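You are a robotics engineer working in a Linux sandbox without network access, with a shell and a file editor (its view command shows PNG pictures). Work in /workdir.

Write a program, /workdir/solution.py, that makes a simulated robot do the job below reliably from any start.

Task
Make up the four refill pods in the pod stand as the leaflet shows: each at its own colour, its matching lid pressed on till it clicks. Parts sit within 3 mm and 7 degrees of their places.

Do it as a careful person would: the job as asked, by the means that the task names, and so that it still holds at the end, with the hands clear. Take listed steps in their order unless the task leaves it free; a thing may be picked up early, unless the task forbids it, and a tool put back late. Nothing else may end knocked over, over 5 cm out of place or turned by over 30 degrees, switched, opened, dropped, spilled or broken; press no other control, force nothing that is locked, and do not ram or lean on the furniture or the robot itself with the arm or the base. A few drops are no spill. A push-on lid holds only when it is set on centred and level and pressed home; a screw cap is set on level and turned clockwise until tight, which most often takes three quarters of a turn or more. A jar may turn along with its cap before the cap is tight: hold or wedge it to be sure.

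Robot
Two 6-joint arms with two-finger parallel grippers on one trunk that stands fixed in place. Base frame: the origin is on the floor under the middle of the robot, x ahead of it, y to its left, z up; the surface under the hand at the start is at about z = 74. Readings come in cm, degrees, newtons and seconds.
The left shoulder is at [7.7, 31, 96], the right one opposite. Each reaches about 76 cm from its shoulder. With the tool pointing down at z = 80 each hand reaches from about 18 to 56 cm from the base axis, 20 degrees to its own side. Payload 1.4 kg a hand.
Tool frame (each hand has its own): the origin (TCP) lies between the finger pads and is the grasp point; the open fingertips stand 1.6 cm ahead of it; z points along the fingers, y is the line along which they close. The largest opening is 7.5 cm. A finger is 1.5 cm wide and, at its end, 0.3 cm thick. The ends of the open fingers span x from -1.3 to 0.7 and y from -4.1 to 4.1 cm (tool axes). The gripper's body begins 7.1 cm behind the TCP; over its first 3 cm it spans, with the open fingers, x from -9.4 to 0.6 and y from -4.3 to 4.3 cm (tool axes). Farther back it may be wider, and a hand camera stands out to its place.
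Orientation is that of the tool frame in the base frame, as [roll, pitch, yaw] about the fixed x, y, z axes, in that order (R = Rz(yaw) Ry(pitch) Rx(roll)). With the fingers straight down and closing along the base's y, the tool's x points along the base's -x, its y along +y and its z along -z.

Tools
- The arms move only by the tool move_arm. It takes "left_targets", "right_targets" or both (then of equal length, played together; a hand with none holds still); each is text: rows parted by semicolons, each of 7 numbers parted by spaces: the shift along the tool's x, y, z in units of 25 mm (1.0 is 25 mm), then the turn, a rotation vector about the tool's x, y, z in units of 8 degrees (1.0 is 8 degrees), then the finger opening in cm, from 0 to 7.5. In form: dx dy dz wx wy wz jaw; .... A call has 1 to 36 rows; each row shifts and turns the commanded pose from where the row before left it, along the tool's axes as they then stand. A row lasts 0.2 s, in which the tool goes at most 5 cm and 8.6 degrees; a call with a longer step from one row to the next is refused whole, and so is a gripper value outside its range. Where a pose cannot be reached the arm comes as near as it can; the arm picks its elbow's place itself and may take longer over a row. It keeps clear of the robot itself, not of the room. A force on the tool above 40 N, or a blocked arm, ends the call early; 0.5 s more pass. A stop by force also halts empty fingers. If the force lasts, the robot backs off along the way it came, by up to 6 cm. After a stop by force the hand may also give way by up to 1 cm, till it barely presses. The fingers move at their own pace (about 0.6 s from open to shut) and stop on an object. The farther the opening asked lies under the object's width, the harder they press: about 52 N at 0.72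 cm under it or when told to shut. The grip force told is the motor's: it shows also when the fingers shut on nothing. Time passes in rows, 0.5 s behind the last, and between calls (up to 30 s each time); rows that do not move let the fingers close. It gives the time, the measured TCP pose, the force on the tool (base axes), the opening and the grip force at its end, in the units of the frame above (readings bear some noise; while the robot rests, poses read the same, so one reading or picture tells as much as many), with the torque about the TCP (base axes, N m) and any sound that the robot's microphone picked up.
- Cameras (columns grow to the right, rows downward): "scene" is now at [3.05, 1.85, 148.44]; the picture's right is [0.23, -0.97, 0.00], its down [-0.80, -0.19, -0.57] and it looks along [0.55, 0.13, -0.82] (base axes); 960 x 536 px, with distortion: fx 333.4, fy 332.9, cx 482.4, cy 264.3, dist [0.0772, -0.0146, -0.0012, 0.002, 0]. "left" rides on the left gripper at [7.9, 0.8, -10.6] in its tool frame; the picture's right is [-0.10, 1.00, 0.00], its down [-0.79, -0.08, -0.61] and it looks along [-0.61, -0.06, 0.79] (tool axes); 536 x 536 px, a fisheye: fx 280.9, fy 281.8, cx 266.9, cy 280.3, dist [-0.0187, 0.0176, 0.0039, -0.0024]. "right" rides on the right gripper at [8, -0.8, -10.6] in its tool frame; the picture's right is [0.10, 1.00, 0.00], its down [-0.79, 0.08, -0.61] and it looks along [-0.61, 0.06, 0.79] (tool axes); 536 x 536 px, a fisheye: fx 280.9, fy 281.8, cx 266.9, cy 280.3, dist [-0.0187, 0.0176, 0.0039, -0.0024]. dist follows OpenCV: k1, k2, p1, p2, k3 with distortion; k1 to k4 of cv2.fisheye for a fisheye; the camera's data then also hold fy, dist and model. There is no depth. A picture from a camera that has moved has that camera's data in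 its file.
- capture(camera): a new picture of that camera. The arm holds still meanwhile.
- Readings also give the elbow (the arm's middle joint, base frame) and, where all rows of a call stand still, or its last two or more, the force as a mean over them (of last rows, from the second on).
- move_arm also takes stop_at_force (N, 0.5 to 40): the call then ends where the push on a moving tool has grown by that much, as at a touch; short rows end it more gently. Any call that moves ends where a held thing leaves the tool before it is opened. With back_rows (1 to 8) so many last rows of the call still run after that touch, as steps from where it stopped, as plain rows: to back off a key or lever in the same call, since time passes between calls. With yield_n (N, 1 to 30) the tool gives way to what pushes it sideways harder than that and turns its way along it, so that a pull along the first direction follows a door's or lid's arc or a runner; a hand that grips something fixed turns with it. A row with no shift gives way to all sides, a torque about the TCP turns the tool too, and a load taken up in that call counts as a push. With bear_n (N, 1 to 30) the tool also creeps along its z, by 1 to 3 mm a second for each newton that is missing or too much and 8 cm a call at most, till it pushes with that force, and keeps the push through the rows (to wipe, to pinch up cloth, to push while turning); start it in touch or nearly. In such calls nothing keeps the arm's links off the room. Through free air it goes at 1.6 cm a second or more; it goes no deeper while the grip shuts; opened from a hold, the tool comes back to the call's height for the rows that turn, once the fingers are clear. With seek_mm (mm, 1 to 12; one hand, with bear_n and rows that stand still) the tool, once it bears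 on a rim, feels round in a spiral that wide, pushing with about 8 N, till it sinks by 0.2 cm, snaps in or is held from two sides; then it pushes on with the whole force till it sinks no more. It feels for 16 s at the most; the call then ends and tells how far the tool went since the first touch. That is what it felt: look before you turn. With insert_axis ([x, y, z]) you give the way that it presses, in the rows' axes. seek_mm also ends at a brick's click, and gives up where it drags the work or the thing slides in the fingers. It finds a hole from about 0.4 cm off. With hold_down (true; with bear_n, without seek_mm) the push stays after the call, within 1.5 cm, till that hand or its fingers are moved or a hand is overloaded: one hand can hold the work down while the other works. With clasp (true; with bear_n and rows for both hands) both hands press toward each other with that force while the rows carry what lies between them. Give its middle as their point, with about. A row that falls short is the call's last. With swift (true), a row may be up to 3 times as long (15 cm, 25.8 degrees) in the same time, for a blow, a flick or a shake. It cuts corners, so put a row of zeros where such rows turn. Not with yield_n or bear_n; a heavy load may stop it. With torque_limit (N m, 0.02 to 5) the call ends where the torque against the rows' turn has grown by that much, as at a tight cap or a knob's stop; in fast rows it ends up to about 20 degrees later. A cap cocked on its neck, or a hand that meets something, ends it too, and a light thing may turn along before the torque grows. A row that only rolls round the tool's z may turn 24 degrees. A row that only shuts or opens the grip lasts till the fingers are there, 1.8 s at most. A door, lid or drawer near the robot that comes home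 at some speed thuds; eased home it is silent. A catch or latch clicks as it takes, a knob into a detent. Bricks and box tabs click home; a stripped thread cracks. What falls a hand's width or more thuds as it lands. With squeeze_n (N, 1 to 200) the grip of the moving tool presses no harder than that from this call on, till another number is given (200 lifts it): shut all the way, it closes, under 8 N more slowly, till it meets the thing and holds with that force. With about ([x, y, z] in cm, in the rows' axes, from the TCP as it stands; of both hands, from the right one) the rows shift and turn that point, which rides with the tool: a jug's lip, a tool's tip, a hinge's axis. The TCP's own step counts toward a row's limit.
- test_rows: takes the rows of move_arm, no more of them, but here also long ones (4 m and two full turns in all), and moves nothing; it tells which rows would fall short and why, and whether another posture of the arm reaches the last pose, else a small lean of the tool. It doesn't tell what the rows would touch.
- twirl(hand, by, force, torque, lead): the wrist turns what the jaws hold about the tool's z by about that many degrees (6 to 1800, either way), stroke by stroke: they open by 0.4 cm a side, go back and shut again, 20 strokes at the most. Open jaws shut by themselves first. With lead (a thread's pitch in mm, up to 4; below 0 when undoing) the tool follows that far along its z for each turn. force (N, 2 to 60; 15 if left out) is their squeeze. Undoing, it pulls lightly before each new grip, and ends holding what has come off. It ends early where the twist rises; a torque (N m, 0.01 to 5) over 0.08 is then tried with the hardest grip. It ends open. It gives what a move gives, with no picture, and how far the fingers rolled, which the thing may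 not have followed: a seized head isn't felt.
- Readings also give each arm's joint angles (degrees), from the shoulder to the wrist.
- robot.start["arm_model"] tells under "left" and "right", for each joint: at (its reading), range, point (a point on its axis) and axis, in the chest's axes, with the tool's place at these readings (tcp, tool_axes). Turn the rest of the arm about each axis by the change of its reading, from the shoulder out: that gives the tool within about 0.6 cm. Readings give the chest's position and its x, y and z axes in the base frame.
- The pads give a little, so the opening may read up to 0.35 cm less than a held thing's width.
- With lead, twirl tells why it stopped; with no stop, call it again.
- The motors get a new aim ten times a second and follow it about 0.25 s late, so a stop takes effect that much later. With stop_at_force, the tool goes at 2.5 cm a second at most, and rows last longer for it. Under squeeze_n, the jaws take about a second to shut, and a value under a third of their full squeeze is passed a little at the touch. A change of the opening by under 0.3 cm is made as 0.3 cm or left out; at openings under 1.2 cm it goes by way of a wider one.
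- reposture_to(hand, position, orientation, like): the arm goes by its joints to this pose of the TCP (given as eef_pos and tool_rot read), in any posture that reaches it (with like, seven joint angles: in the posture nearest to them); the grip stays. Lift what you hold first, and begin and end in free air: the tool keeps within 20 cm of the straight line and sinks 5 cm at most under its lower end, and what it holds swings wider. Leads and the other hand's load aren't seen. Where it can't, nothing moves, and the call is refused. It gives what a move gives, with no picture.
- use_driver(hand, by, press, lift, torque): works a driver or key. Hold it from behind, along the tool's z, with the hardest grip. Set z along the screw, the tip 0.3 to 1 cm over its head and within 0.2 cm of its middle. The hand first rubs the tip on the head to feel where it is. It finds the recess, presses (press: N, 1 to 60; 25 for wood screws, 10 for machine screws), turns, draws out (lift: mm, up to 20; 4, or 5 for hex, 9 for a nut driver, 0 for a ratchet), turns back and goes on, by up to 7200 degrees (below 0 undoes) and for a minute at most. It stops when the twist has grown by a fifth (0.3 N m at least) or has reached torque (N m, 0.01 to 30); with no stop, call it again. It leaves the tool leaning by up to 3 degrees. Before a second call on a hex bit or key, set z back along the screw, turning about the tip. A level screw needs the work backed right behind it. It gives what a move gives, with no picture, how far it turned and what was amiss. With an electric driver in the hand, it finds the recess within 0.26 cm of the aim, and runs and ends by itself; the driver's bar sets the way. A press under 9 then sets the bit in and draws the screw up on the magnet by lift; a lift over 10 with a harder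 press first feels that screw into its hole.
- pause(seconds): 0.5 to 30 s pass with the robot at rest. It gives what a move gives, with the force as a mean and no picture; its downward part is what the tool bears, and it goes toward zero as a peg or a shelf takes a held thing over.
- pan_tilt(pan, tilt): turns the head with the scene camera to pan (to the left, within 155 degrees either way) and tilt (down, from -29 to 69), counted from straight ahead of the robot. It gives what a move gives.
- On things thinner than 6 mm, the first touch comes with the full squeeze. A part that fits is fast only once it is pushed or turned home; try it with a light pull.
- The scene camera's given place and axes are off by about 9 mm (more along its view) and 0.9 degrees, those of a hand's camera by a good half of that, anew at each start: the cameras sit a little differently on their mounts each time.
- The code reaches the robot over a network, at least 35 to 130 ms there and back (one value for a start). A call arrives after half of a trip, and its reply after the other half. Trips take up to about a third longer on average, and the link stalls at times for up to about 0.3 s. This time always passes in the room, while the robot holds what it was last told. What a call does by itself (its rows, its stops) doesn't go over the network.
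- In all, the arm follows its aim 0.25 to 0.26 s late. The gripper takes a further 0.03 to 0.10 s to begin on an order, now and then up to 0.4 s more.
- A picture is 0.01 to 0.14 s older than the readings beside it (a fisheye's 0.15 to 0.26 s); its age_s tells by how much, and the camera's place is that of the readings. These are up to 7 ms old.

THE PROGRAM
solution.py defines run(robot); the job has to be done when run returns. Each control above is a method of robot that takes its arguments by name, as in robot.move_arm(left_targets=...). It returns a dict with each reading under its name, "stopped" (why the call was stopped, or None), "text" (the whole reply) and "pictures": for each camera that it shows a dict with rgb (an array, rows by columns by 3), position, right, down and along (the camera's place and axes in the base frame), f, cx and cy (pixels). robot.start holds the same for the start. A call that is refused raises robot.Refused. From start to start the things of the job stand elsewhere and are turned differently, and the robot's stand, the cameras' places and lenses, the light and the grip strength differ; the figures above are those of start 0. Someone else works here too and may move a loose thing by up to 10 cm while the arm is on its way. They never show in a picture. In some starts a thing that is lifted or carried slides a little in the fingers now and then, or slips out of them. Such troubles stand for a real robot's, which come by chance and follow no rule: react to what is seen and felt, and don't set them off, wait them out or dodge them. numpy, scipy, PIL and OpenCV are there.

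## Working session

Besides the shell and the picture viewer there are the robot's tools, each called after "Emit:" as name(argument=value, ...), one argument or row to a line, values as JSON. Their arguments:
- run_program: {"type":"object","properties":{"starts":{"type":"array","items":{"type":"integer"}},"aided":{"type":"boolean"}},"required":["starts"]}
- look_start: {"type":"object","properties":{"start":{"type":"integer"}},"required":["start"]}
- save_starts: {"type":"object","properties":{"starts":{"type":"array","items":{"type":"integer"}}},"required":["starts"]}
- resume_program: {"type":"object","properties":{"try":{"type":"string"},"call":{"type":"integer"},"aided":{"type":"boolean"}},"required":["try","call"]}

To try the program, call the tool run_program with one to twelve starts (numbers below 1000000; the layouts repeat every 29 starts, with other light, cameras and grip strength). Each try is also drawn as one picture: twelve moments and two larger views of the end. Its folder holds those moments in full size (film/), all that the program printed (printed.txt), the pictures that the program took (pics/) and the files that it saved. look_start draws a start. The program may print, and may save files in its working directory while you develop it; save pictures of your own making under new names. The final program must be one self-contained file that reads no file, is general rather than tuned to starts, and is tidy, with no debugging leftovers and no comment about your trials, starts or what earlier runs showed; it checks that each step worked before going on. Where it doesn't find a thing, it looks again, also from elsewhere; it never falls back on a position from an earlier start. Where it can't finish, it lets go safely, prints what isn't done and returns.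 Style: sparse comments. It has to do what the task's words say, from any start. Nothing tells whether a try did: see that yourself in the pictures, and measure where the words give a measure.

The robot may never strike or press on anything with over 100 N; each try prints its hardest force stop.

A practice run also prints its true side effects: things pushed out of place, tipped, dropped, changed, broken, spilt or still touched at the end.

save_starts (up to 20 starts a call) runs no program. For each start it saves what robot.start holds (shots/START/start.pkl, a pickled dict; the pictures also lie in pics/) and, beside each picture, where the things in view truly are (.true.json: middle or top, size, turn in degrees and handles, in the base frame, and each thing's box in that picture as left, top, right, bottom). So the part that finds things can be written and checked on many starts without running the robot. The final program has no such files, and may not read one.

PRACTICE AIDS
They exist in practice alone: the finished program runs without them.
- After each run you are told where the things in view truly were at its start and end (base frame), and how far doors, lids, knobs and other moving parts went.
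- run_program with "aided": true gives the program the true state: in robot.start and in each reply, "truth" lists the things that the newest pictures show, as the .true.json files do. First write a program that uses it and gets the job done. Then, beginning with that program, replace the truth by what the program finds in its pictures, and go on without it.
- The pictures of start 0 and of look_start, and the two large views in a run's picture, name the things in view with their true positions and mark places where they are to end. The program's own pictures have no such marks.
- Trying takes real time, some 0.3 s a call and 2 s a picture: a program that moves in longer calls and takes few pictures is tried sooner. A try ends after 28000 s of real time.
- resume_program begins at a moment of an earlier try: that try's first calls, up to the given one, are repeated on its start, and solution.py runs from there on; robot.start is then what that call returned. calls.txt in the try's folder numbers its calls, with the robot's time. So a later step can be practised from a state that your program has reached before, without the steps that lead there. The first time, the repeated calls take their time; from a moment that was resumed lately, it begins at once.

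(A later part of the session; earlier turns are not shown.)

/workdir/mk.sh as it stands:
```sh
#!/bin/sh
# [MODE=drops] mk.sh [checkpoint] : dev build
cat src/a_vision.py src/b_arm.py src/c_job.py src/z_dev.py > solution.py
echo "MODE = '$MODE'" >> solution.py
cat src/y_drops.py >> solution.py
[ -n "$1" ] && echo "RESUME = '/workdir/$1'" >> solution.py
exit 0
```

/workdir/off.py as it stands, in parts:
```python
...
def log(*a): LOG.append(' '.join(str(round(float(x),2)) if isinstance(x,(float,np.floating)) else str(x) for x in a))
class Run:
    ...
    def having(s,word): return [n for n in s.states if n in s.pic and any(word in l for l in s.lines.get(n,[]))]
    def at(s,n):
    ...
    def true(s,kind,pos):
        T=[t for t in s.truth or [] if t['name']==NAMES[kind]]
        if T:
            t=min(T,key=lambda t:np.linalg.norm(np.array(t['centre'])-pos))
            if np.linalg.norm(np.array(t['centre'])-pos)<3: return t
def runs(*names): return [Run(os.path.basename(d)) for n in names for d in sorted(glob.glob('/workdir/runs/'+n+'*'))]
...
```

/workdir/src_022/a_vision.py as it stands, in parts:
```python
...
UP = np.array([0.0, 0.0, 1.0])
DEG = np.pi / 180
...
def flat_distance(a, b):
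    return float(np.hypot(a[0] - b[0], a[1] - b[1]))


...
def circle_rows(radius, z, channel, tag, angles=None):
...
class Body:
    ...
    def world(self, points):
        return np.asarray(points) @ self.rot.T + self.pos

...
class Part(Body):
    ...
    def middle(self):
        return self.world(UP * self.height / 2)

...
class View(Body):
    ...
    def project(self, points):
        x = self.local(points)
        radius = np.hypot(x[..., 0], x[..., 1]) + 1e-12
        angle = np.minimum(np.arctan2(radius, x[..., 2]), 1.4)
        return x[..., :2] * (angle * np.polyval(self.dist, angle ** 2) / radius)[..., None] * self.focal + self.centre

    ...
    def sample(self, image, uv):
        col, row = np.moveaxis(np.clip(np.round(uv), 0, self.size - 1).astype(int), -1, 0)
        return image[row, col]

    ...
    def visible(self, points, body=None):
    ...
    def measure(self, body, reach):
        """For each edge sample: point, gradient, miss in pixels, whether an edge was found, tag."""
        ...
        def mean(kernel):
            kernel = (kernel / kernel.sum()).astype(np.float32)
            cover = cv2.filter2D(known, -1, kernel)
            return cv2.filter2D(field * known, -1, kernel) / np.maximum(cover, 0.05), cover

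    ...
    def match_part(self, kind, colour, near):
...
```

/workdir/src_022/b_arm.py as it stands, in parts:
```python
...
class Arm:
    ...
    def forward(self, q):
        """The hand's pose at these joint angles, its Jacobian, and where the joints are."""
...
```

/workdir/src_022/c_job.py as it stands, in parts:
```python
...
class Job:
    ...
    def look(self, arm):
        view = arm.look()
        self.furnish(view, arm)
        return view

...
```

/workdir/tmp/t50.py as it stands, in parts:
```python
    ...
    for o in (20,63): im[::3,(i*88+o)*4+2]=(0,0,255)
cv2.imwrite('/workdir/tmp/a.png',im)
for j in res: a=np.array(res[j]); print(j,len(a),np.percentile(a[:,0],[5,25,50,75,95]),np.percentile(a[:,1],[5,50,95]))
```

```bash
cd /workdir && cp -r src src_022; for s in 41 47; do echo "== $s"; grep -E "HARNESS|fallen|TROUBLE|PLAN|stopped|short" runs/022_start$s/debug.txt | cut -c1-190 | awk '/HARNESS.*basket/{f=1} f' | head -48; done
```

```text
== 41
#113 HARNESS DROP basket row 5 of 17 [50.8  33.13 85.15]
#115 TROUBLE the basket slipped out of the hand
#118 PLAN left basket [51.03 38.54 74.4 ] -> green tilt 8.0 swing 0.0
#140 PLAN left basket [43.4  51.31 74.4 ] -> yellow tilt 8.0 swing 0.0
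#147 HARNESS DROP basket row 8 of 17 [44.46 31.43 85.32]
#149 TROUBLE the basket slipped out of the hand
#155 fallen basket [46.63 32.7  76.02] lean 83.0 head 15.0 m 8.05 TRUE [44.7, 35.6] [76.5, 82.7] tilt 68
#158 fallen basket [47.54 34.26 76.29] lean 50.0 head 150.0 m -1.08 TRUE [44.7, 35.6] [76.5, 82.7] tilt 68
#161 fallen basket [46.77 35.89 76.3 ] lean 180.0 head -0.0 m 4.25 TRUE [44.7, 35.6] [76.5, 82.7] tilt 68
#161 PLAN left basket [44.6  36.29 74.4 ] -> yellow tilt 8.0 swing 0.0
#164 TROUBLE a basket has left its place
#170 fallen basket [46.66 33.51 76.02] lean 83.0 head 30.0 m 8.24 TRUE [44.7, 35.8] [76.5, 82.7] tilt 69
#173 fallen basket [45.48 38.27 76.02] lean 83.0 head -60.0 m 9.3 TRUE [44.5, 36.1] [74.4, 78.2] tilt 0
#176 fallen basket [47.44 35.12 76.02] lean 83.0 head 30.0 m 7.53 TRUE [44.7, 35.8] [76.5, 82.7] tilt 69
#176 PLAN left basket [45.46 37.93 75.79] -> up roll 0 tilt -24.6 swing -71.35
#179 fallen basket [45.9  35.59 76.02] lean 83.0 head -60.0 m 2.54 TRUE [45.7, 36.5] [76.9, 82.3] tilt 69
   #188 ['stopped in row 3 (left hand): the held thing left the tool; the commanded pose is now the measured one']
#189 TROUBLE the basket slipped out of the hand
#195 fallen basket [30.45  4.3  75.62] lean 83.0 head -135.0 m 10.97 TRUE [30.3, 5.1] [72.9, 78.6] tilt 83
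#198 fallen basket [30.71  4.64 75.62] lean 83.0 head -150.0 m 10.17 TRUE [30.3, 5.1] [72.9, 78.6] tilt 83
#201 fallen basket [31.    4.6  75.62] lean 83.0 head 45.0 m 8.89 TRUE [30.3, 5.1] [72.9, 78.6] tilt 83
#201 PLAN left basket [32.24  5.41 75.39] -> up roll 0 tilt 42.0 swing 73.15
   #202 ["left hand out of reach, approached as far as the arm can: row 11 (row 11: the arm would meet the robot's body; short by 0.4 cm and 6.0 degrees)"]
   #203 ["left hand out of reach, approached as far as the arm can: row 2 (row 2: the arm would meet the robot's body; short by 0.2 cm and 3.0 degrees)"]
#203 TROUBLE the left hand did not get to its place
#213 fallen basket [ 48.89 -14.2   76.3 ] lean 180.0 head -0.0 m -0.77 TRUE [54.6, 4.2] [76.3, 80.1] tilt 0
#216 fallen basket [ 49.93 -16.41  76.3 ] lean 180.0 head -0.0 m -1.05 TRUE [54.6, 4.2] [76.3, 80.1] tilt 0
#219 fallen basket [ 49.41 -16.02  76.02] lean 83.0 head 90.0 m -1.03 TRUE [54.6, 4.2] [76.3, 80.1] tilt 0
#229 fallen basket [30.34  4.32 75.62] lean 83.0 head -135.0 m 11.15 TRUE [30.3, 5.1] [72.9, 78.6] tilt 83
#232 fallen basket [30.67  4.53 75.62] lean 83.0 head -150.0 m 10.22 TRUE [30.3, 5.1] [72.9, 78.6] tilt 83
#235 fallen basket [30.45  4.46 75.62] lean 83.0 head -150.0 m 9.17 TRUE [30.3, 5.1] [72.9, 78.6] tilt 83
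#235 PLAN left basket [32.08  5.41 75.39] -> up roll 0 tilt 42.0 swing 73.33
   #236 ["left hand out of reach, approached as far as the arm can: row 11 (row 11: the arm would meet the robot's body; short by 0.4 cm and 6.0 degrees)"]
   #237 ["left hand out of reach, approached as far as the arm can: row 2 (row 2: the arm would meet the robot's body; short by 0.2 cm and 3.0 degrees)"]
#237 TROUBLE the left hand did not get to its place
#254 fallen basket [30.35  4.51 75.62] lean 83.0 head -135.0 m 11.15 TRUE [30.3, 5.1] [72.9, 78.6] tilt 83
#257 fallen basket [30.68  4.65 75.62] lean 83.0 head -150.0 m 10.02 TRUE [30.3, 5.1] [72.9, 78.6] tilt 83
#260 fallen basket [30.85  4.58 75.62] lean 83.0 head 45.0 m 8.33 TRUE [30.3, 5.1] [72.9, 78.6] tilt 83
#260 PLAN left basket [32.09  5.53 75.39] -> up roll 0 tilt 42.0 swing 73.18
   #261 ["left hand out of reach, approached as far as the arm can: row 11 (row 11: the arm would meet the robot's body; short by 0.4 cm and 6.0 degrees)"]
   #262 ["left hand out of reach, approached as far as the arm can: row 2 (row 2: the arm would meet the robot's body; short by 0.2 cm and 3.0 degrees)"]
#262 TROUBLE the left hand did not get to its place
#279 fallen basket [30.41  4.32 75.62] lean 83.0 head -135.0 m 10.94 TRUE [30.3, 5.1] [72.9, 78.6] tilt 83
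#282 fallen basket [30.67  4.46 75.62] lean 83.0 head -150.0 m 10.93 TRUE [30.3, 5.1] [72.9, 78.6] tilt 83
#285 fallen basket [30.84  4.72 75.62] lean 83.0 head 45.0 m 8.55 TRUE [30.3, 5.1] [72.9, 78.6] tilt 83
#285 PLAN left basket [32.08  5.41 75.39] -> up roll 0 tilt 42.0 swing 73.33
   #286 ["left hand out of reach, approached as far as the arm can: row 13 (row 13: the arm would meet the robot's body; short by 0.4 cm and 7.0 degrees)"]
   #287 ["left hand out of reach, approached as far as the arm can: row 1 (row 1: the arm would meet the robot's body; short by 0.3 cm and 5.0 degrees)"]
== 47
#128 HARNESS DROP basket row 11 of 18 [40.16 26.28 85.34]
#130 TROUBLE the basket slipped out of the hand
#136 fallen basket [32.63 28.33 75.9 ] lean 180.0 head -0.0 m 11.6 TRUE [33.6, 28.6] [74.0, 77.8] tilt 180
#139 fallen basket [32.77 28.47 75.9 ] lean 180.0 head -0.0 m 10.16 TRUE [33.6, 28.6] [74.0, 77.8] tilt 180
#142 fallen basket [32.78 28.27 75.9 ] lean 180.0 head -0.0 m 11.52 TRUE [33.6, 28.6] [74.0, 77.8] tilt 180
#142 PLAN left basket [32.78 28.27 77.8 ] -> up roll 0 tilt -32.0 swing 0.0
#145 fallen basket [32.58 28.37 75.9 ] lean 180.0 head -0.0 m 16.36 TRUE [33.6, 28.6] [74.0, 77.8] tilt 180
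   #152 ["left hand out of reach, approached as far as the arm can: row 12 (row 12: the arm would meet the robot's body; short by 0.3 cm and 0.0 degrees)"]
   #153 ["left hand out of reach, approached as far as the arm can: row 1 (row 1: the arm would meet the robot's body; short by 2.5 cm and 1.0 degrees)"]
#153 TROUBLE the left hand did not get to its place
   #157 ["left hand out of reach, approached as far as the arm can: row 11 (row 11: the arm would meet the robot's body; short by 0.5 cm and 0.0 degrees)"]
   #158 ["left hand out of reach, approached as far as the arm can: row 1 (row 1: the arm would meet the robot's body; short by 2.3 cm and 1.0 degrees)"]
#158 TROUBLE the left hand did not get to its place
   #162 ["left hand out of reach, approached as far as the arm can: row 11 (row 11: the arm would meet the robot's body; short by 0.3 cm and 0.0 degrees)"]
   #163 ["left hand out of reach, approached as far as the arm can: row 1 (row 1: the arm would meet the robot's body; short by 2.4 cm and 1.0 degrees)"]
#163 TROUBLE the left hand did not get to its place
   #167 ["left hand out of reach, approached as far as the arm can: row 12 (row 12: the arm would meet the robot's body; short by 2.4 cm and 0.0 degrees)"]
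   #168 ["left hand out of reach, approached as far as the arm can: row 1 (row 1: the arm would meet the robot's body; short by 2.5 cm and 1.0 degrees)"]
#168 TROUBLE the left hand did not get to its place
   #172 ["left hand out of reach, approached as far as the arm can: row 12 (row 12: the arm would meet the robot's body; short by 2.3 cm and 0.0 degrees)"]
   #173 ["left hand out of reach, approached as far as the arm can: row 1 (row 1: the arm would meet the robot's body; short by 2.6 cm and 1.0 degrees)"]
#173 TROUBLE the left hand did not get to its place
   #174 ["left hand out of reach, approached as far as the arm can: row 1 (row 1: the arm would meet the robot's body; short by 0.5 cm and 0.0 degrees)"]
#179 PLAN left basket [47.07 38.98 74.4 ] -> blue tilt 8.0 swing 0.0
#207 fallen basket [ 51.75 -14.4   76.3 ] lean 180.0 head -0.0 m -0.3 TRUE [55.0, 14.8] [76.3, 80.1] tilt 0
#210 fallen basket [ 52.92 -16.87  76.3 ] lean 180.0 head -0.0 m 1.27 TRUE [55.0, 14.8] [76.3, 80.1] tilt 0
#213 fallen basket [ 51.1  -16.22  76.9 ] lean 155.0 head 180.0 m -1.16 TRUE [55.0, 14.8] [76.3, 80.1] tilt 0
#223 fallen basket [21.09  3.15 75.9 ] lean 180.0 head -0.0 m 14.33 TRUE [22.2, 3.9] [74.0, 77.8] tilt 180
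#226 fallen basket [21.87  3.41 76.9 ] lean 155.0 head -0.0 m 7.15 TRUE [22.2, 3.9] [74.0, 77.8] tilt 180
#229 fallen basket [21.35  3.02 75.9 ] lean 180.0 head -0.0 m 13.31 TRUE [22.2, 3.9] [74.0, 77.8] tilt 180
#229 PLAN left basket [21.35  3.02 77.8 ] -> up roll 0 tilt 42.0 swing 0.0
   #230 ["left hand out of reach, approached as far as the arm can: row 4 (row 4: the arm would meet the robot's body; short by 0.4 cm and 3.0 degrees)"]
   #231 ["left hand out of reach, approached as far as the arm can: row 2 (row 2: the arm would meet the robot's body; short by 0.6 cm and 4.0 degrees)"]
#231 TROUBLE the left hand did not get to its place
#248 fallen basket [21.09  3.08 75.9 ] lean 180.0 head -0.0 m 14.82 TRUE [22.2, 3.9] [74.0, 77.8] tilt 180
#251 fallen basket [21.87  3.34 76.9 ] lean 155.0 head -0.0 m 6.27 TRUE [22.2, 3.9] [74.0, 77.8] tilt 180
#254 fallen basket [21.35  3.08 75.9 ] lean 180.0 head -0.0 m 13.05 TRUE [22.2, 3.9] [74.0, 77.8] tilt 180
#254 PLAN left basket [21.35  3.08 77.8 ] -> up roll 0 tilt 42.0 swing 0.0
   #255 ["left hand out of reach, approached as far as the arm can: row 4 (row 4: the arm would meet the robot's body; short by 0.6 cm and 4.0 degrees)"]
   #256 ["left hand out of reach, approached as far as the arm can: row 2 (row 2: the arm would meet the robot's body; short by 0.5 cm and 4.0 degrees)"]
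#256 TROUBLE the left hand did not get to its place
#273 fallen basket [21.09  3.15 75.9 ] lean 180.0 head -0.0 m 14.46 TRUE [22.2, 3.9] [74.0, 77.8] tilt 180
#276 fallen basket [21.87  3.28 76.9 ] lean 155.0 head -0.0 m 3.79 TRUE [22.2, 3.9] [74.0, 77.8] tilt 180
#279 fallen basket [21.35  3.15 75.9 ] lean 180.0 head -0.0 m 12.62 TRUE [22.2, 3.9] [74.0, 77.8] tilt 180
#279 PLAN left basket [21.35  3.15 77.8 ] -> up roll 0 tilt 42.0 swing 0.0
   #280 ["left hand out of reach, approached as far as the arm can: row 4 (row 4: the arm would meet the robot's body; short by 0.6 cm and 5.0 degrees)"]
   #281 ["left hand out of reach, approached as far as the arm can: row 2 (row 2: the arm would meet the robot's body; short by 0.4 cm and 4.0 degrees)"]
#281 TROUBLE the left hand did not get to its place
```

```bash
cd /workdir && grep -E "HARNESS|fallen|TROUBLE|PLAN|stopped|grip" runs/022_start46/debug.txt | cut -c1-150 | awk '/HARNESS.*disc/{f=1} f' | head -90
```

```text
#163 HARNESS DROP disc row 5 of 12 [49.18  5.8  83.19]
#165 TROUBLE the disc slipped out of the hand
#172 PLAN left disc [48.66  4.87 74.11] -> red tilt 20.0 swing 0.0
#179 grip 1.07
#192 PLAN right disc [ 50.28 -14.68  74.28] -> [32.  0. 74.] tilt 8.0 swing 0.0
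#199 grip 1.07
#200 HARNESS DROP disc row 8 of 13 [33.81 -1.83 80.8 ]
#202 TROUBLE the disc slipped out of the hand
#208 fallen disc [33.11 -5.74 74.81] lean 136.0 head -0.0 m 10.72 TRUE [33.6, -5.7] [74.0, 75.2] tilt 180
#211 fallen disc [33.11 -4.88 74.81] lean 136.0 head 90.0 m 10.48 TRUE [33.6, -5.7] [74.0, 75.2] tilt 180
#214 fallen disc [33.31 -5.22 74.81] lean 136.0 head 45.0 m 10.71 TRUE [33.6, -5.7] [74.0, 75.2] tilt 180
#214 PLAN right disc [33.18 -5.22 75.15] -> up roll 0 tilt 42.0 swing 0.0
#217 fallen disc [33.38 -5.52 74.58] lean 180.0 head -0.0 m 7.66 TRUE [33.6, -5.7] [74.0, 75.2] tilt 180
#220 grip 2.99
#234 fallen disc [34.03 -8.14 74.81] lean 136.0 head -90.0 m 9.05 TRUE [34.8, -8.3] [72.9, 76.8] tilt 134
#237 fallen disc [34.36 -7.6  74.81] lean 136.0 head -90.0 m 6.11 TRUE [34.8, -8.3] [72.9, 76.8] tilt 134
#240 fallen disc [34.49 -8.06 74.81] lean 136.0 head -90.0 m 7.14 TRUE [34.8, -8.3] [72.9, 76.8] tilt 134
#240 PLAN right disc [34.49 -7.66 75.22] -> up roll 0 tilt 42.0 swing 51.87
#243 fallen disc [33.99 -7.36 74.81] lean 136.0 head -90.0 m 0.69 TRUE [34.8, -8.3] [72.9, 76.8] tilt 134
#246 grip 2.99
#260 fallen disc [33.22 -8.82 74.81] lean 136.0 head -30.0 m 10.53 TRUE [34.0, -9.2] [72.9, 76.8] tilt 134
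#263 fallen disc [33.27 -8.55 74.81] lean 136.0 head -30.0 m 7.09 TRUE [34.0, -9.2] [72.9, 76.8] tilt 134
#266 fallen disc [33.14 -8.42 74.81] lean 136.0 head 90.0 m 9.5 TRUE [34.0, -9.2] [72.9, 76.8] tilt 134
#266 PLAN right disc [33.05 -8.48 75.22] -> up roll 0 tilt -24.6 swing -68.53
#269 fallen disc [33.   -8.88 74.81] lean 136.0 head -30.0 m 9.74 TRUE [34.0, -9.2] [72.9, 76.8] tilt 134
#272 grip 3.02
#286 fallen disc [34.63 -7.82 74.81] lean 136.0 head 135.0 m 5.03 TRUE [35.4, -8.2] [73.1, 76.6] tilt 134
#289 fallen disc [34.5  -7.42 74.81] lean 136.0 head 135.0 m 4.98 TRUE [35.4, -8.2] [73.1, 76.6] tilt 134
#292 fallen disc [34.7  -7.69 74.81] lean 136.0 head 135.0 m 5.17 TRUE [35.4, -8.2] [73.1, 76.6] tilt 134
#292 PLAN right disc [34.98 -7.97 75.22] -> up roll 0 tilt 42.0 swing -82.27
#295 fallen disc [34.7  -7.99 74.81] lean 136.0 head 135.0 m 2.66 TRUE [35.4, -8.2] [73.1, 76.6] tilt 134
#298 grip 2.99
#312 fallen disc [34.15 -7.88 74.81] lean 136.0 head 45.0 m 9.32 TRUE [34.7, -8.7] [73.0, 76.6] tilt 134
#315 fallen disc [33.88 -7.94 74.81] lean 136.0 head -75.0 m 5.5 TRUE [34.7, -8.7] [73.0, 76.6] tilt 134
#318 fallen disc [34.08 -8.2  74.81] lean 136.0 head -75.0 m 7.38 TRUE [34.7, -8.7] [73.0, 76.6] tilt 134
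#318 PLAN right disc [33.97 -7.81 75.22] -> up roll 0 tilt 42.0 swing 66.55
#321 fallen disc [33.68 -7.9  74.81] lean 136.0 head -75.0 m 0.4 TRUE [34.7, -8.7] [73.0, 76.6] tilt 134
#324 grip 2.96
#338 fallen disc [33.96 -8.27 74.81] lean 136.0 head -90.0 m 9.2 TRUE [34.8, -8.7] [73.0, 76.6] tilt 134
#341 fallen disc [33.96 -7.93 74.81] lean 136.0 head -90.0 m 5.78 TRUE [34.8, -8.7] [73.0, 76.6] tilt 134
#344 fallen disc [34.16 -8.19 74.81] lean 136.0 head -90.0 m 7.28 TRUE [34.8, -8.7] [73.0, 76.6] tilt 134
#344 PLAN right disc [34.16 -7.79 75.22] -> up roll 0 tilt 42.0 swing 51.71
#347 fallen disc [34.06 -8.19 74.81] lean 136.0 head -90.0 m 1.28 TRUE [34.8, -8.7] [73.0, 76.6] tilt 134
#350 grip 2.99
#364 fallen disc [34.15 -8.07 74.81] lean 136.0 head -75.0 m 9.57 TRUE [34.7, -8.5] [73.0, 76.6] tilt 134
#367 fallen disc [33.88 -7.73 74.81] lean 136.0 head -90.0 m 5.32 TRUE [34.7, -8.5] [73.0, 76.6] tilt 134
#370 fallen disc [34.14 -7.86 74.81] lean 136.0 head -75.0 m 7.16 TRUE [34.7, -8.5] [73.0, 76.6] tilt 134
#370 PLAN right disc [34.03 -7.47 75.22] -> up roll 0 tilt 42.0 swing 66.19
#373 fallen disc [33.74 -7.56 74.81] lean 136.0 head -75.0 m 0.67 TRUE [34.7, -8.5] [73.0, 76.6] tilt 134
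#376 grip 2.96
#390 fallen disc [33.96 -8.27 74.81] lean 136.0 head -90.0 m 8.88 TRUE [34.6, -8.7] [73.0, 76.6] tilt 134
#393 fallen disc [33.76 -8.06 74.81] lean 136.0 head -90.0 m 5.82 TRUE [34.6, -8.7] [73.0, 76.6] tilt 134
#396 fallen disc [33.96 -8.12 74.81] lean 136.0 head -90.0 m 6.99 TRUE [34.6, -8.7] [73.0, 76.6] tilt 134
#396 PLAN right disc [33.96 -7.72 75.22] -> up roll 0 tilt 42.0 swing 51.42
#399 fallen disc [33.86 -8.12 74.81] lean 136.0 head -90.0 m 1.4 TRUE [34.6, -8.7] [73.0, 76.6] tilt 134
#402 grip 2.99
#416 fallen disc [34.29 -7.62 74.81] lean 136.0 head 45.0 m 9.53 TRUE [34.8, -8.6] [73.0, 76.6] tilt 134
#419 fallen disc [34.02 -7.88 74.81] lean 136.0 head -75.0 m 6.14 TRUE [34.8, -8.6] [73.0, 76.6] tilt 134
#422 fallen disc [34.28 -8.07 74.81] lean 136.0 head -75.0 m 7.44 TRUE [34.8, -8.6] [73.0, 76.6] tilt 134
#422 PLAN right disc [34.17 -7.68 75.22] -> up roll 0 tilt 42.0 swing 66.59
#425 fallen disc [33.88 -7.67 74.81] lean 136.0 head -75.0 m 0.45 TRUE [34.8, -8.6] [73.0, 76.6] tilt 134
#429 grip 2.93
#443 fallen disc [34.44 -8.54 74.81] lean 136.0 head -120.0 m 7.65 TRUE [35.2, -9.1] [72.9, 76.8] tilt 134
#446 fallen disc [34.31 -8.2  74.81] lean 136.0 head -120.0 m 6.3 TRUE [35.2, -9.1] [72.9, 76.8] tilt 134
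#449 fallen disc [34.51 -8.46 74.81] lean 136.0 head -120.0 m 6.75 TRUE [35.2, -9.1] [72.9, 76.8] tilt 134
#449 PLAN right disc [34.71 -8.11 75.22] -> up roll 0 tilt 42.0 swing 22.65
#452 fallen disc [34.61 -7.96 74.81] lean 136.0 head -120.0 m 1.27 TRUE [35.2, -9.1] [72.9, 76.8] tilt 134
#455 grip 2.99
#469 fallen disc [33.35 -8.94 74.81] lean 136.0 head -30.0 m 10.75 TRUE [34.1, -9.4] [73.0, 76.7] tilt 134
#472 fallen disc [33.28 -8.54 74.81] lean 136.0 head -30.0 m 6.97 TRUE [34.1, -9.4] [73.0, 76.7] tilt 134
#475 fallen disc [33.41 -8.8  74.81] lean 136.0 head -30.0 m 9.62 TRUE [34.1, -9.4] [73.0, 76.7] tilt 134
#475 PLAN right disc [33.06 -8.6  75.22] -> up roll 0 tilt -24.6 swing -68.37
#478 fallen disc [33.11 -8.9  74.81] lean 136.0 head -30.0 m 9.68 TRUE [34.1, -9.4] [73.0, 76.7] tilt 134
#481 grip 2.99
#495 fallen disc [34.36 -7.83 74.81] lean 136.0 head 105.0 m 6.01 TRUE [35.1, -8.4] [73.0, 76.6] tilt 134
#498 fallen disc [34.16 -7.63 74.81] lean 136.0 head 90.0 m 8.03 TRUE [35.1, -8.4] [73.0, 76.6] tilt 134
#501 fallen disc [34.69 -7.96 74.81] lean 136.0 head -15.0 m 8.15 TRUE [35.1, -8.4] [73.0, 76.6] tilt 134
#501 PLAN right disc [34.43 -8.09 75.22] -> up roll 0 tilt -24.6 swing 52.36
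#504 fallen disc [34.03 -7.9  74.81] lean 136.0 head 90.0 m 6.64 TRUE [35.1, -8.4] [73.0, 76.6] tilt 134
#509 grip 2.96
#523 fallen disc [34.36 -8.03 74.81] lean 136.0 head 105.0 m 5.91 TRUE [35.0, -8.6] [73.0, 76.6] tilt 134
#526 fallen disc [34.16 -7.7  74.81] lean 136.0 head 105.0 m 7.34 TRUE [35.0, -8.6] [73.0, 76.6] tilt 134
#529 fallen disc [34.36 -7.84 74.81] lean 136.0 head 105.0 m 7.13 TRUE [35.0, -8.6] [73.0, 76.6] tilt 134
#529 PLAN right disc [34.46 -8.22 75.22] -> up roll 0 tilt -32.0 swing 67.55
#532 fallen disc [33.86 -8.04 74.81] lean 136.0 head 105.0 m 7.29 TRUE [35.0, -8.6] [73.0, 76.6] tilt 134
#535 grip 2.99
#549 fallen disc [33.89 -7.15 74.58] lean 180.0 head -0.0 m 10.78 TRUE [34.7, -7.8] [74.0, 75.2] tilt 180
#552 fallen disc [33.89 -6.82 74.81] lean 136.0 head 90.0 m 10.8 TRUE [34.7, -7.8] [74.0, 75.2] tilt 180
#555 fallen disc [34.15 -6.96 74.81] lean 136.0 head 45.0 m 10.65 TRUE [34.7, -7.8] [74.0, 75.2] tilt 180
#555 PLAN right disc [34.02 -7.09 75.15] -> up roll 0 tilt 42.0 swing 0.0
```

```bash
cd /workdir && export OMP_NUM_THREADS=1 OPENBLAS_NUM_THREADS=1 && tail -qn1 runs/022_*/debug.txt; ./mk.sh; timeout 300 python - <<'E'
from off import *
r=Run('022_start46')
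tiles=[]
ns=[n for n in sorted(r.pic) if 230<=n<=330]
print(ns)
for n in ns[:18]:
    im=cv2.imread(r.pic[n]); job,arm=r.at(n)
    v=job.look(arm)
    if arm.held: c=v.project(v.held.middle())
    else:
        t=r.true('disc',np.array([34.5,-8.3,74.8])); 
        if t is None: continue
        c=v.project(np.array(t['centre'])-[0.6,-0.3,0])
    x,y=np.clip(c.astype(int),60,476)
    t=cv2.resize(im[y-60:y+60,x-60:x+60],None,fx=2.2,fy=2.2,interpolation=cv2.INTER_CUBIC)
    cv2.putText(t,'%d %s'%(n,' '.join(l.split('head')[1].split()[0] for l in r.lines.get(n,[]) if 'head' in l)),(4,18),0,.6,(0,0,255),2); tiles.append(t)
while len(tiles)%6: tiles.append(tiles[0]*0)
cv2.imwrite('/workdir/tmp/a.png',np.vstack([np.hstack(tiles[i:i+6]) for i in range(0,len(tiles),6)]))
E
```

```text
calls 1285 wall 7870.98 cpu 2225.99
calls 506 wall 1758.3 cpu 159.55
calls 3568 wall 15486.61 cpu 3539.59
calls 1399 wall 5534.8 cpu 1010.26
calls 552 wall 1858.32 cpu 185.81
calls 593 wall 2346.67 cpu 295.31
calls 422 wall 1553.9 cpu 132.58
calls 563 wall 2255.38 cpu 312.65
calls 585 wall 2207.79 cpu 282.39
calls 509 wall 1793.97 cpu 173.39
calls 536 wall 1936.0 cpu 224.17
calls 502 wall 1899.42 cpu 214.19
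[231, 234, 237, 240, 243, 249, 257, 260, 263, 266, 269, 275, 283, 286, 289, 292, 295, 301, 309, 312, 315, 318, 321, 327]
```

View /workdir/tmp/a.png

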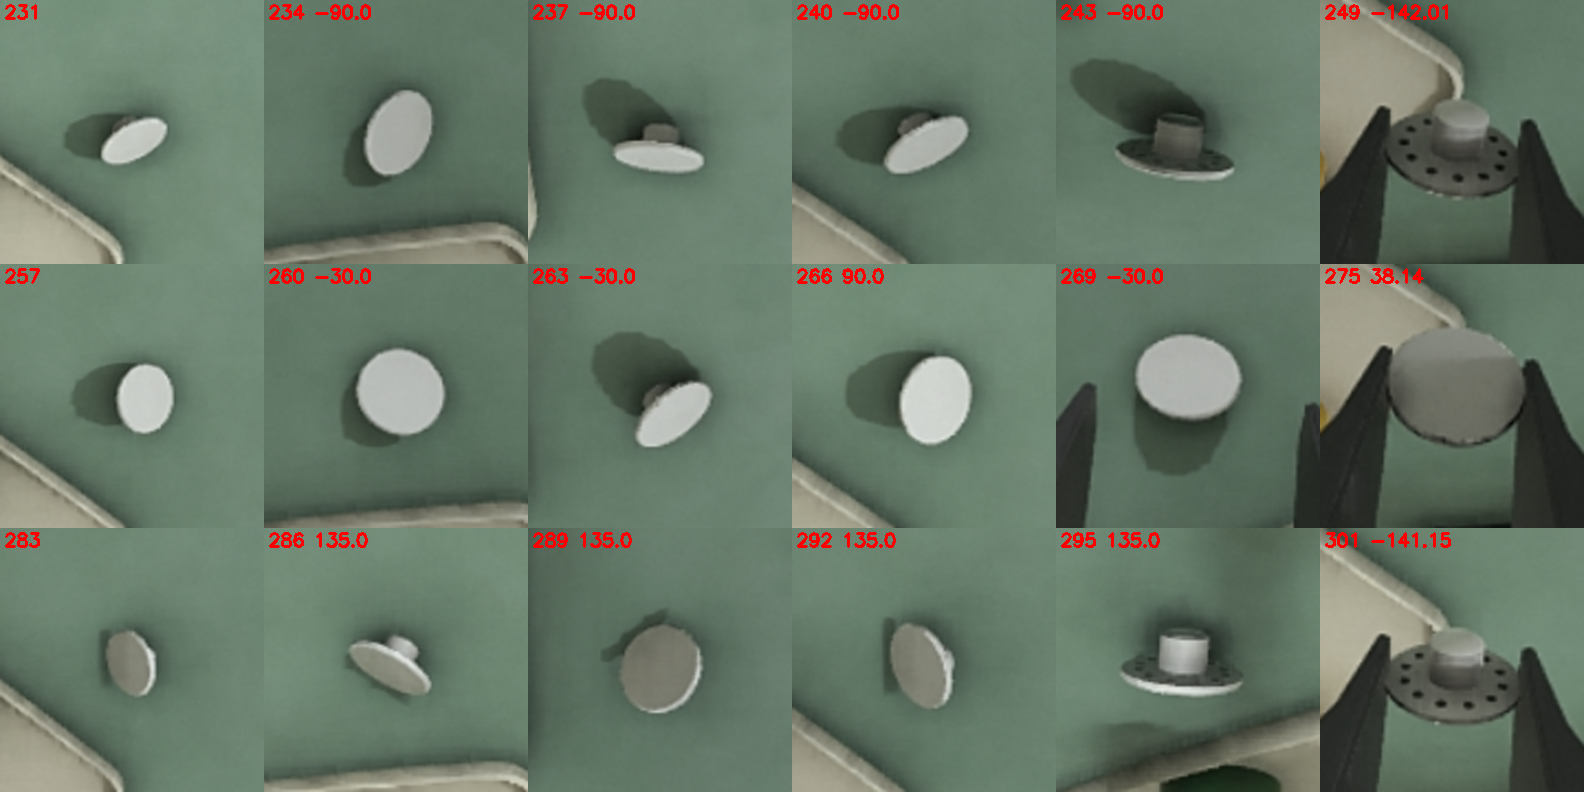

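```bash
cd /workdir && export OMP_NUM_THREADS=1 OPENBLAS_NUM_THREADS=1 && timeout 400 python - <<'E'
from off import *
bad=[];good=[]
for r in runs('022_','021_start3','019_'):
    n0=min(r.states); job,_=r.at(n0)
    for i,(name,k,s) in enumerate(r.rec):
        if name!='move_arm': continue
        side='left' if 'left_targets' in k else 'right'; arm=job.arms[side=='right']
        q=np.array(s[side+'_joint angles'])[arm.JOINTS]*DEG
        pos,rot,_,J=arm.forward(q); cam=pos+rot@arm.lens[0]
        sg=np.array([1,1 if side=='left' else -1,1])
        row=(r.name[4:],i+1,side[0],pos*sg,J[2]*sg,J[3]*sg,J[4]*sg,cam*sg,np.round(q/DEG))
        (bad if "robot's body" in s['text'] else good).append(row)
seen=set()
for b in bad:
    key=tuple(np.round(b[3]/2))
    if key in seen: continue
    seen.add(key); print(*b)
print('good, nearest')
good.sort(key=lambda g:np.hypot(*g[5][:2]))
seen=set();c=0
for b in good:
    key=tuple(np.round(b[3]/2))
    if key in seen: continue
    seen.add(key); print(*b); c+=1
    if c>10: break
print(np.round(arm.points,1))
E
grep -E "HARNESS|fallen|TROUBLE|PLAN|stopped|grip|pod .*lid|held .*lid" runs/022_start47/debug.txt | cut -c1-170 | awk '/HARNESS.*lid/{f=1} f' | head -44
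```

```text
start41 202 l [29.99  4.12 82.44] [ 12.35  20.16 120.52] [ 23.41   3.   105.72] [26.29 -1.47 99.23] [16.46  1.79 86.98] [ 57.  22. 118.  29. 124.  64.]
start41 807 l [29.45  5.01 82.51] [ 11.79  21.19 120.95] [ 22.88   4.32 105.83] [25.88 -0.25 99.47] [15.91  3.16 87.22] [ 57.  19. 122.  27. 123.  61.]
start47 152 l [31.86  4.95 83.93] [ 11.06  22.58 121.46] [ 22.25   6.11 105.99] [ 25.81   0.9  100.46] [18.13  2.27 86.15] [ 56.  15. 126.  18. 129.  65.]
start47 163 l [31.45  5.02 83.86] [ 10.99  22.58 121.47] [ 22.07   6.01 106.03] [ 25.54   0.85 100.4 ] [17.75  2.28 86.2 ] [ 56.  15. 126.  19. 129.  66.]
start47 230 l [21.19  2.58 84.36] [  7.44  27.44 122.38] [ 17.3    9.72 107.4 ] [ 20.77   3.51 102.94] [15.24 14.25 89.75] [ 61.   2. 138.  10.  90.   2.]
good, nearest
start47 1050 l [21.5   1.83 86.57] [  9.62  23.07 121.75] [ 20.12   2.8  111.03] [ 22.55  -1.87 104.5 ] [25.38 12.12 95.5 ] [ 63.  13. 116.  40.  82. -45.]
start50 239 l [29.31  5.57 81.32] [ 13.76  12.47 116.08] [ 21.74  -5.51 100.29] [22.49 -7.19 92.1 ] [31.36  5.74 93.78] [ 66.  40. 102.  53. 118. -66.]
start50 243 l [29.3   5.82 76.27] [ 14.8   10.23 113.67] [21.77 -5.41 95.14] [22.5  -7.04 86.94] [31.33  5.92 88.73] [ 66.  48. 103.  45. 118. -66.]
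start47 176 l [31.37  4.88 87.28] [  9.88  24.17 121.92] [ 21.97   5.89 109.44] [ 25.41   0.71 103.81] [17.65  2.21 89.6 ] [ 56.  11. 123.  27. 129.  66.]
start47 175 l [31.42  4.91 83.89] [ 10.96  22.57 121.47] [ 21.99   5.95 106.03] [ 25.45   0.77 100.42] [17.7   2.25 86.19] [ 56.  15. 126.  19. 129.  66.]
start22 472 l [26.77 -2.97 77.8 ] [ 14.06  17.05 118.83] [ 23.83   1.34 101.68] [27.27 -4.17 96.37] [20.65  6.93 85.07] [ 58.  30. 116.  11.  91.   2.]
start22 474 l [26.91 -3.17 77.64] [ 14.19  16.85 118.69] [ 23.95   1.17 101.5 ] [27.38 -4.35 96.21] [20.74  6.71 84.89] [ 58.  31. 116.  10.  91.   2.]
start22 468 l [27.12 -2.98 80.79] [ 13.28  18.48 119.7 ] [ 24.1    1.37 104.64] [27.58 -4.14 99.36] [21.    6.95 88.02] [ 58.  26. 114.  17.  91.   1.]
start41 189 l [32.23  6.6  81.59] [ 14.1   17.2  118.86] [ 24.66   0.5  103.18] [26.51 -2.43 95.55] [20.02 -1.04 82.82] [ 58.  30. 112.  42. 139.  94.]
start56 293 r [29.15  1.78 85.53] [ 10.04  24.92 122.01] [ 23.23   8.35 108.3 ] [ 27.74   2.69 104.07] [22.1  11.99 90.1 ] [ 52.  10. 127.  12.  92.  -0.]
start41 188 l [32.43  6.57 77.9 ] [ 15.32  15.27 117.39] [24.76  0.34 99.39] [26.6  -2.57 91.74] [20.21 -1.09 78.97] [ 58.  36. 114.  35. 140.  94.]
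[[  6.  -30.   91.9]
 [  8.  -29.8  96. ]
 [  7.9 -29.8 122.4]
 [ 32.9 -27.4 120.6]
 [ 36.8 -27.  113.2]
 [ 32.9 -27.3 109.6]]
#512 HARNESS DROP blue lid row 7 of 21 [44.67 -7.27 84.68]
#514 TROUBLE the blue lid slipped out of the hand
#517 PLAN left blue lid [40.96 -6.85 74.46] -> blue tilt 12.0 swing 0.0
#521 TROUBLE a lid has left its place
#528 fallen blue lid [41.26 -7.24 75.57] lean 180.0 head -0.0 m 19.37 TRUE [41.5, -7.1] [73.9, 77.8] tilt 162
#531 fallen blue lid [40.87 -7.11 76.45] lean 155.0 head -0.0 m 7.02 TRUE [41.5, -7.1] [73.9, 77.8] tilt 162
#534 fallen blue lid [41.05 -7.04 75.57] lean 180.0 head -0.0 m 17.63 TRUE [41.5, -7.1] [73.9, 77.8] tilt 162
#534 PLAN right blue lid [41.05 -7.04 76.75] -> up roll 0 tilt 42.0 swing 0.0
#537 fallen blue lid [40.95 -6.74 75.57] lean 180.0 head -0.0 m 9.57 TRUE [41.5, -7.1] [73.9, 77.8] tilt 162
#540 TROUBLE the fingers did not get round the blue lid
#546 fallen blue lid [41.37 -7.27 75.17] lean 180.0 head -0.0 m 19.5 TRUE [41.7, -7.0] [73.9, 77.6] tilt 164
#549 fallen blue lid [40.91 -6.53 75.57] lean 180.0 head -0.0 m 10.08 TRUE [41.7, -7.0] [73.9, 77.6] tilt 164
#552 fallen blue lid [41.1  -6.54 75.57] lean 180.0 head -0.0 m 18.92 TRUE [41.7, -7.0] [73.9, 77.6] tilt 164
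#552 PLAN right blue lid [41.1  -6.54 76.75] -> up roll 0 tilt 42.0 swing -30.0
#555 fallen blue lid [41.2  -6.84 75.57] lean 180.0 head -0.0 m 10.46 TRUE [41.7, -7.0] [73.9, 77.6] tilt 164
#560 grip 4.85
#571 PLAN left blue lid [32.85 -6.92 74.5 ] -> blue tilt 8.0 swing 0.0
#580 grip 4.87
#583 held blue lid [31.49 19.16 81.64] lean [-0.59 -0.07] m 0.73 78 moved [ 0.09 -0.02 -0.11] TRUE [32.4, 19.5] [81.4, 83.8] tilt 180
#583 held blue lid [31.58 19.1  81.54] lean [-1.44  0.66] m 0.72 79 moved [ 0.16 -0.06 -0.21] TRUE [32.4, 19.5] [81.4, 83.8] tilt 180
#588 held blue lid [31.17 19.21 78.67] lean [-0.48  0.8 ] m 0.29 58 moved [-0.11  0.01 -0.08] TRUE [32.1, 19.5] [80.6, 83.0] tilt 180
#588 held blue lid [31.31 19.36 78.7 ] lean [-3.11 -1.5 ] m 0.36 55 moved [-0.03  0.11 -0.05] TRUE [32.1, 19.5] [80.6, 83.0] tilt 180
#592 pod blue lid [31.26 19.45 78.88] lean [-0.87 -2.54] m 0.36 83 moved [-0.13  0.04 -0.  ] TRUE [32.1, 19.5] [80.7, 83.1] tilt 180
#595 pod blue lid [31.31 19.47 78.9 ] lean [-1.77 -1.99] m 0.45 82 moved [-0.04  0.04  0.02] TRUE [32.1, 19.5] [80.7, 83.1] tilt 180
#600 grip 4.9
#600 TROUBLE the lid did not sit right
#611 PLAN left blue lid [31.92  7.85 74.48] -> blue tilt 8.0 swing 0.0
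#617 grip 4.86
#620 held blue lid [31.32 19.44 81.35] lean [-0.33 -0.04] m 0.58 79 moved [ 0.06 -0.03 -0.15] TRUE [32.3, 19.7] [81.0, 83.4] tilt 180
#620 held blue lid [31.47 19.39 81.2 ] lean [-3.86 -0.49] m 0.7 83 moved [ 0.14 -0.09 -0.31] TRUE [32.3, 19.7] [81.0, 83.4] tilt 180
#625 held blue lid [31.68 19.25 78.7 ] lean [-1.19  0.71] m 0.26 54 moved [ 0.01 -0.01  0.01] TRUE [32.7, 19.5] [80.5, 83.0] tilt 178
#625 held blue lid [32.22 18.83 78.32] lean [-7.38  6.44] m 0.26 57 moved [ 0.42 -0.31 -0.38] TRUE [32.7, 19.5] [80.5, 83.0] tilt 178
#632 pod blue lid [31.41 19.44 78.97] lean [ 2.78 -0.63] m 0.35 84 moved [0.14 0.05 0.09] TRUE [32.6, 19.5] [80.7, 83.1] tilt 180
#637 grip 4.86
#637 TROUBLE the lid did not sit right
#648 PLAN left blue lid [32.29  8.06 74.41] -> blue tilt 8.0 swing 0.0
#654 grip 4.88
#657 held blue lid [31.27 19.27 81.64] lean [-0.92  0.35] m 0.68 81 moved [ 0.12 -0.03 -0.1 ] TRUE [32.2, 19.5] [81.4, 83.7] tilt 180
#657 held blue lid [31.36 19.21 81.53] lean [-2.11 -0.39] m 0.73 79 moved [ 0.19 -0.1  -0.22] TRUE [32.2, 19.5] [81.4, 83.7] tilt 180
#662 held blue lid [31.34 19.41 78.72] lean [-0.81 -0.32] m 0.29 56 moved [-0.    0.05 -0.02] TRUE [32.3, 19.5] [80.6, 83.0] tilt 179
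#662 held blue lid [31.41 19.43 78.7 ] lean [-1.92 -1.51] m 0.3 53 moved [ 0.04  0.04 -0.05] TRUE [32.3, 19.5] [80.6, 83.0] tilt 179
#666 pod blue lid [31.3  19.42 78.85] lean [ 0.43 -1.46] m 0.47 86 moved [-0.02  0.03 -0.03] TRUE [32.3, 19.5] [80.7, 83.1] tilt 180
#669 pod blue lid [31.18 19.46 78.94] lean [ 1.26 -2.12] m 0.45 87 moved [-0.06  0.08  0.06] TRUE [32.3, 19.5] [80.7, 83.1] tilt 180
#674 grip 4.88
```

```bash
cd /workdir && export OMP_NUM_THREADS=1 OPENBLAS_NUM_THREADS=1 && grep -m1 -B14 -A22 "TROUBLE" runs/022_start50/debug.txt | cut -c1-230; grep -B10 "caught" runs/022_start48/debug.txt | cut -c1-200
cat > tmp/t61.py <<'E'
from off import *
rows=[]
for r in runs('022_start47','022_start46','022_start43','022_start55','021_start3','020_start4','01[4-9]_','012_'):
    c=0
    for n in r.having(' lid '):
        if not any('parts' in l for l in r.lines[n]): continue
        if r.name.startswith('022_start46') and n>260 and n%7: continue
        try: job,arm=r.at(n); v=job.look(arm)
        except Exception as e: continue
        for l in r.lines[n]:
            if ' parts ' not in l: continue
            for it in l.split('|')[1].split(';'):
                w=it.split()
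                if len(w)<6 or w[1]!='lid': continue
                p=v.match_part('lid',w[0],np.array([float(w[2]),float(w[3]),75.8]))
                if p is None: continue
                T=[t for t in r.truth or [] if t['name']=='pod lid' and flat_distance(t['centre'],p.pos)<2]
                tilt=T[0]['tilt'] if T else -1
                face=np.vstack([circle_rows(radius,p.height,UP,0)[:,:3] for radius in (1.0,1.4,1.8)])
                P=p.world(face); ok=v.visible(P,p)
                sh=np.log(v.sample(v.soft,v.project(P[ok])).max(1)+.01)
                pts,g,m,f,tag=v.measure(p,1.5); gd=f&(abs(m)<.9)
                rows.append((r.name,n,w[0],tilt,sh.std(),gd[tag==25].mean() if (tag==25).any() else -1,gd[tag==24].mean() if (tag==24).any() else -1,p.match,np.linalg.norm(p.pos-v.pos)))
pickle.dump(rows,open('/workdir/tmp/lids.pkl','wb'))
up=[x for x in rows if x[3]<20]; dn=[x for x in rows if x[3]>140]
print(len(up),len(dn))
for k,nm in ((4,'std'),(5,'dimple'),(6,'edge'),(7,'match')):
    print(nm,'up',np.percentile([x[k] for x in up],[0,1,5,25,50,75,95,99,100]),'dn',np.percentile([x[k] for x in dn],[0,5,25,50,75,95,100]))
for x in sorted(up,key=lambda x:-x[4])[:10]: print(*[round(float(y),2) if isinstance(y,float) else y for y in x])
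print()
for x in sorted(dn,key=lambda x:x[4])[:10]: print(*[round(float(y),2) if isinstance(y,float) else y for y in x])
E
timeout 560 python - < tmp/t61.py
```

```text
#20 stand [44.47 13.93 74.  ] 124.59 m 0.98 223 moved [ 0.   -0.04 -0.01] [ 0.18 -0.03 -0.04]
#20 held red cup [51.22  4.1  78.51] lean [-0.16 -0.72] m 0.81 104 moved [ 0.01 -0.05 -0.03] TRUE [50.6, 5.2] [78.5, 82.1] tilt 1
#22 settle [ 0.02  0.02 -0.02] F [-0.6  0.5 -0.2] w 4.81
#23 settle [0.01 0.06 0.11] F [0.5 0.2 1.4] w 4.81
#24 settle [ 0.01 -0.08  0.09] F [-1.7  1.5  0.5] w 4.81
#28 stand [44.45 13.83 74.  ] 124.42 m 0.96 157 moved [ 0.02  0.05 -0.07] [0.16 0.01 0.03]
#28 pod red cup [51.04  4.23 76.07] lean [0.11 0.09] m 0.92 88 moved [-0.02  0.01  0.02] TRUE [50.5, 5.5] [76.0, 79.5] tilt 0

#28 PLAN left yellow cup [49.52 63.31 74.41] -> yellow tilt 20.0 swing 0.0
#31 parts left moved [ 0.27 -0.04 -0.08] [-0.46 -0.13  0.34] | basket 47.0 55.3 74.52 m1.00; basket 56.1 62.9 74.59 m1.00; blue cup 56.0 55.4 74.39 m0.95; yellow cup 48.6 63.2 74.58 m0.92
#34 parts left moved [ 0.18 -0.02 -0.08] [-0.36 -0.13  0.24] | basket 47.1 55.4 74.56 m1.00; basket 56.6 63.3 74.41 m1.00; blue cup 56.1 55.6 74.42 m0.95; yellow cup 48.7 63.4 74.60 m0.85
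#35 settle [0.1  0.01 0.43] F [-0.4 -0.7  0.9] w 6.51
#36 settle [ 0.08 -0.01  0.03] F [0.4 0.9 0.6] w 6.51
#37 grip 0.81
#39 TROUBLE the grasp of the yellow cup missed

#39 PLAN left yellow cup [48.71 63.4  74.6 ] -> yellow tilt 20.0 swing -30.0
#42 parts left moved [ 0.18 -0.14 -0.04] [-0.51  0.17  0.3 ] | basket 56.7 63.0 74.42 m1.00; basket 47.4 55.2 74.54 m1.00; blue cup 56.5 55.3 74.37 m0.99; yellow cup 50.2 61.5 74.52 m0.91
#45 parts left moved [ 0.09 -0.07 -0.04] [-0.32  0.11  0.14] | blue cup 56.6 55.3 74.41 m0.99; basket 47.6 55.1 74.54 m1.00; basket 56.9 62.9 74.39 m0.98; yellow cup 50.4 61.4 74.49 m0.97
#46 settle [0.03 0.05 0.25] F [-0.1  0.3  0.4] w 6.47
#47 settle [-0.06  0.04 -0.02] F [ 0.5 -0.5  1.3] w 6.47
#48 grip 4.85
#51 stand [44.32 13.81 73.99] 125.46 m 0.98 215 moved [-0.05  0.01  0.09] [ 0.08 -0.17 -0.27]
#51 held yellow cup [46.65 10.54 78.54] lean [ 0.64 -0.93] m 0.8 107 moved [ 0.01 -0.02 -0.06] TRUE [45.7, 11.4] [78.5, 82.1] tilt 1
#54 settle [ 0.07 -0.05  0.01] F [-0.7 -0.3  0.1] w 4.85
#55 settle [ 0.03 -0.02  0.19] F [-0.8  0.4  0.3] w 4.85
#56 settle [-0.08 -0.03  0.01] F [0.1 0.3 1.3] w 4.85
#60 stand [44.28 13.66 74.  ] 125.24 m 0.99 169 moved [ 0.02  0.04 -0.02] [ 0.09 -0.05  0.02]
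#60 pod yellow cup [46.49 10.51 76.07] lean [-0.08  0.35] m 0.98 89 moved [-0.02  0.01  0.02] TRUE [45.6, 11.6] [76.0, 79.5] tilt 0

#60 PLAN left green cup [49.25 48.64 74.46] -> green tilt 8.0 swing 0.0
#63 parts left moved [-0.02  0.03 -0.04] [-0.11 -0.01 -0.08] | basket 48.8 40.3 74.52 m1.00; basket 47.8 54.7 74.77 m1.00; basket 56.8 47.6 74.30 m0.93; blue cup 56.9 55.2 74.44 m0.92; green cup 49.1 47.8 74.47 m0.88
#64 settle [-0.04  0.01  0.05] F [-0.2 -0.6 -0.2] w 6.55
#65 settle [ 0.06  0.02 -0.07] F [0.  0.9 1.2] w 6.55
#66 grip 4.85
#69 stand [44.21 13.66 74.  ] 125.52 m 0.99 216 moved [ 0.07  0.01 -0.05] [ 0.12 -0.33  0.12]
#69 held green cup [42.28 16.71 78.74] lean [ 0.16 -0.39] m 0.76 100 moved [ 0.11 -0.05  0.01] TRUE [41.2, 17.5] [78.7, 82.2] tilt 0
#379 settle [-0.08  0.06  0.14] F [ 0.2 -0.7  1. ] w 6.48
#380 settle [-0.    0.   -0.04] F [-1.   0.2 -0.4] w 6.48
#381 grip 4.91
#384 stand [45.93 21.65 74.  ] -9.72 m 0.84 106 moved [-0.    0.01 -0.01] [ 0.04 -0.05 -0.01]
#384 held blue lid [57.29 19.93 81.36] lean [-0.49  0.57] m 0.91 79 moved [-0.03  0.02 -0.1 ] TRUE [56.3, 19.7] [81.2, 83.6] tilt 1
#387 settle [-0.   -0.01 -0.05] F [0.7 0.4 0.1] w 5.07
#388 settle [ 0.06  0.06 -0.11] F [-3.1  1.   0.8] w 5.07
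#389 settle [0.07 0.05 0.22] F [ 2.3 -0.8  5.7] w 5.07
#391 held blue lid [57.46 19.74 79.04] lean [0.06 0.04] m 0.42 80 moved [-0.11  0.03 -0.07] TRUE [56.5, 19.5] [78.8, 81.8] tilt 7
#391 held blue lid [57.35 19.76 79.15] lean [ 6.02 -1.29] m 0.86 80 moved [-0.09  0.02  0.03] TRUE [56.5, 19.5] [78.8, 81.8] tilt 7
#392 TROUBLE the blue lid has caught on the rim
977 80
std up [nan nan nan nan nan nan nan nan nan] dn [nan nan nan nan nan nan nan]
dimple up [-1.   -1.   -1.   -1.    0.89  1.    1.    1.    1.  ] dn [-1. -1.  0.  0.  0.  0.  0.]
edge up [-1.   -1.   -1.    0.    0.67  0.87  1.    1.    1.  ] dn [-1.   -1.    0.27  0.67  0.8   1.    1.  ]
match up [0.63 0.67 0.74 0.84 0.9  0.95 0.98 1.   1.  ] dn [0.68 0.71 0.77 0.81 0.85 0.88 0.89]
022_start47 549 green 0 0.09899332 1.0 0.07 0.72 20.65
022_start55 371 yellow 0 0.08624494 0.67 0.87 0.95 17.6
022_start43 479 red 0 0.08323142 0.78 0.73 0.9 18.28
022_start43 436 yellow 0 0.08013854 1.0 0.93 0.99 18.48
022_start55 316 green 0 0.075764194 0.89 0.87 0.81 17.06
022_start43 346 blue -1 0.074746236 1.0 0.67 0.91 18.25
022_start47 465 yellow 0 0.073237605 1.0 1.0 0.98 17.61
022_start47 447 red 0 0.065153584 0.67 0.6 0.83 19.19
022_start43 404 green 0 0.05673968 0.89 0.67 0.86 18.59
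022_start43 404 yellow 0 0.054617077 -1 1.0 0.8 22.37

022_start47 955 blue 180 0.0 -1 -1 0.84 29.67
022_start47 927 blue 180 0.14673108 0.0 0.87 0.84 21.96
022_start47 952 blue 180 0.15093559 0.0 0.73 0.85 22.32
022_start47 877 blue 180 0.15365295 0.0 0.8 0.82 21.91
022_start47 902 blue 180 0.15446584 0.0 0.8 0.86 21.87
022_start47 852 blue 180 0.15783328 0.0 0.8 0.86 22.09
022_start47 796 blue 180 0.16257675 0.0 0.0 0.7 29.31
022_start47 799 blue 180 0.16578968 0.0 0.53 0.78 19.09
022_start47 759 blue 180 0.16914664 0.0 0.27 0.76 29.37
022_start47 651 blue 180 0.17207925 0.0 0.67 0.83 19.13
numpy/_core/_methods.py:222: RuntimeWarning: Degrees of freedom <= 0 for slice
  ret = _var(a, axis=axis, dtype=dtype, out=out, ddof=ddof,
numpy/_core/_methods.py:180: RuntimeWarning: invalid value encountered in divide
  arrmean = um.true_divide(arrmean, div, out=arrmean,
numpy/_core/_methods.py:214: RuntimeWarning: invalid value encountered in divide
  ret = ret.dtype.type(ret / rcount)
```

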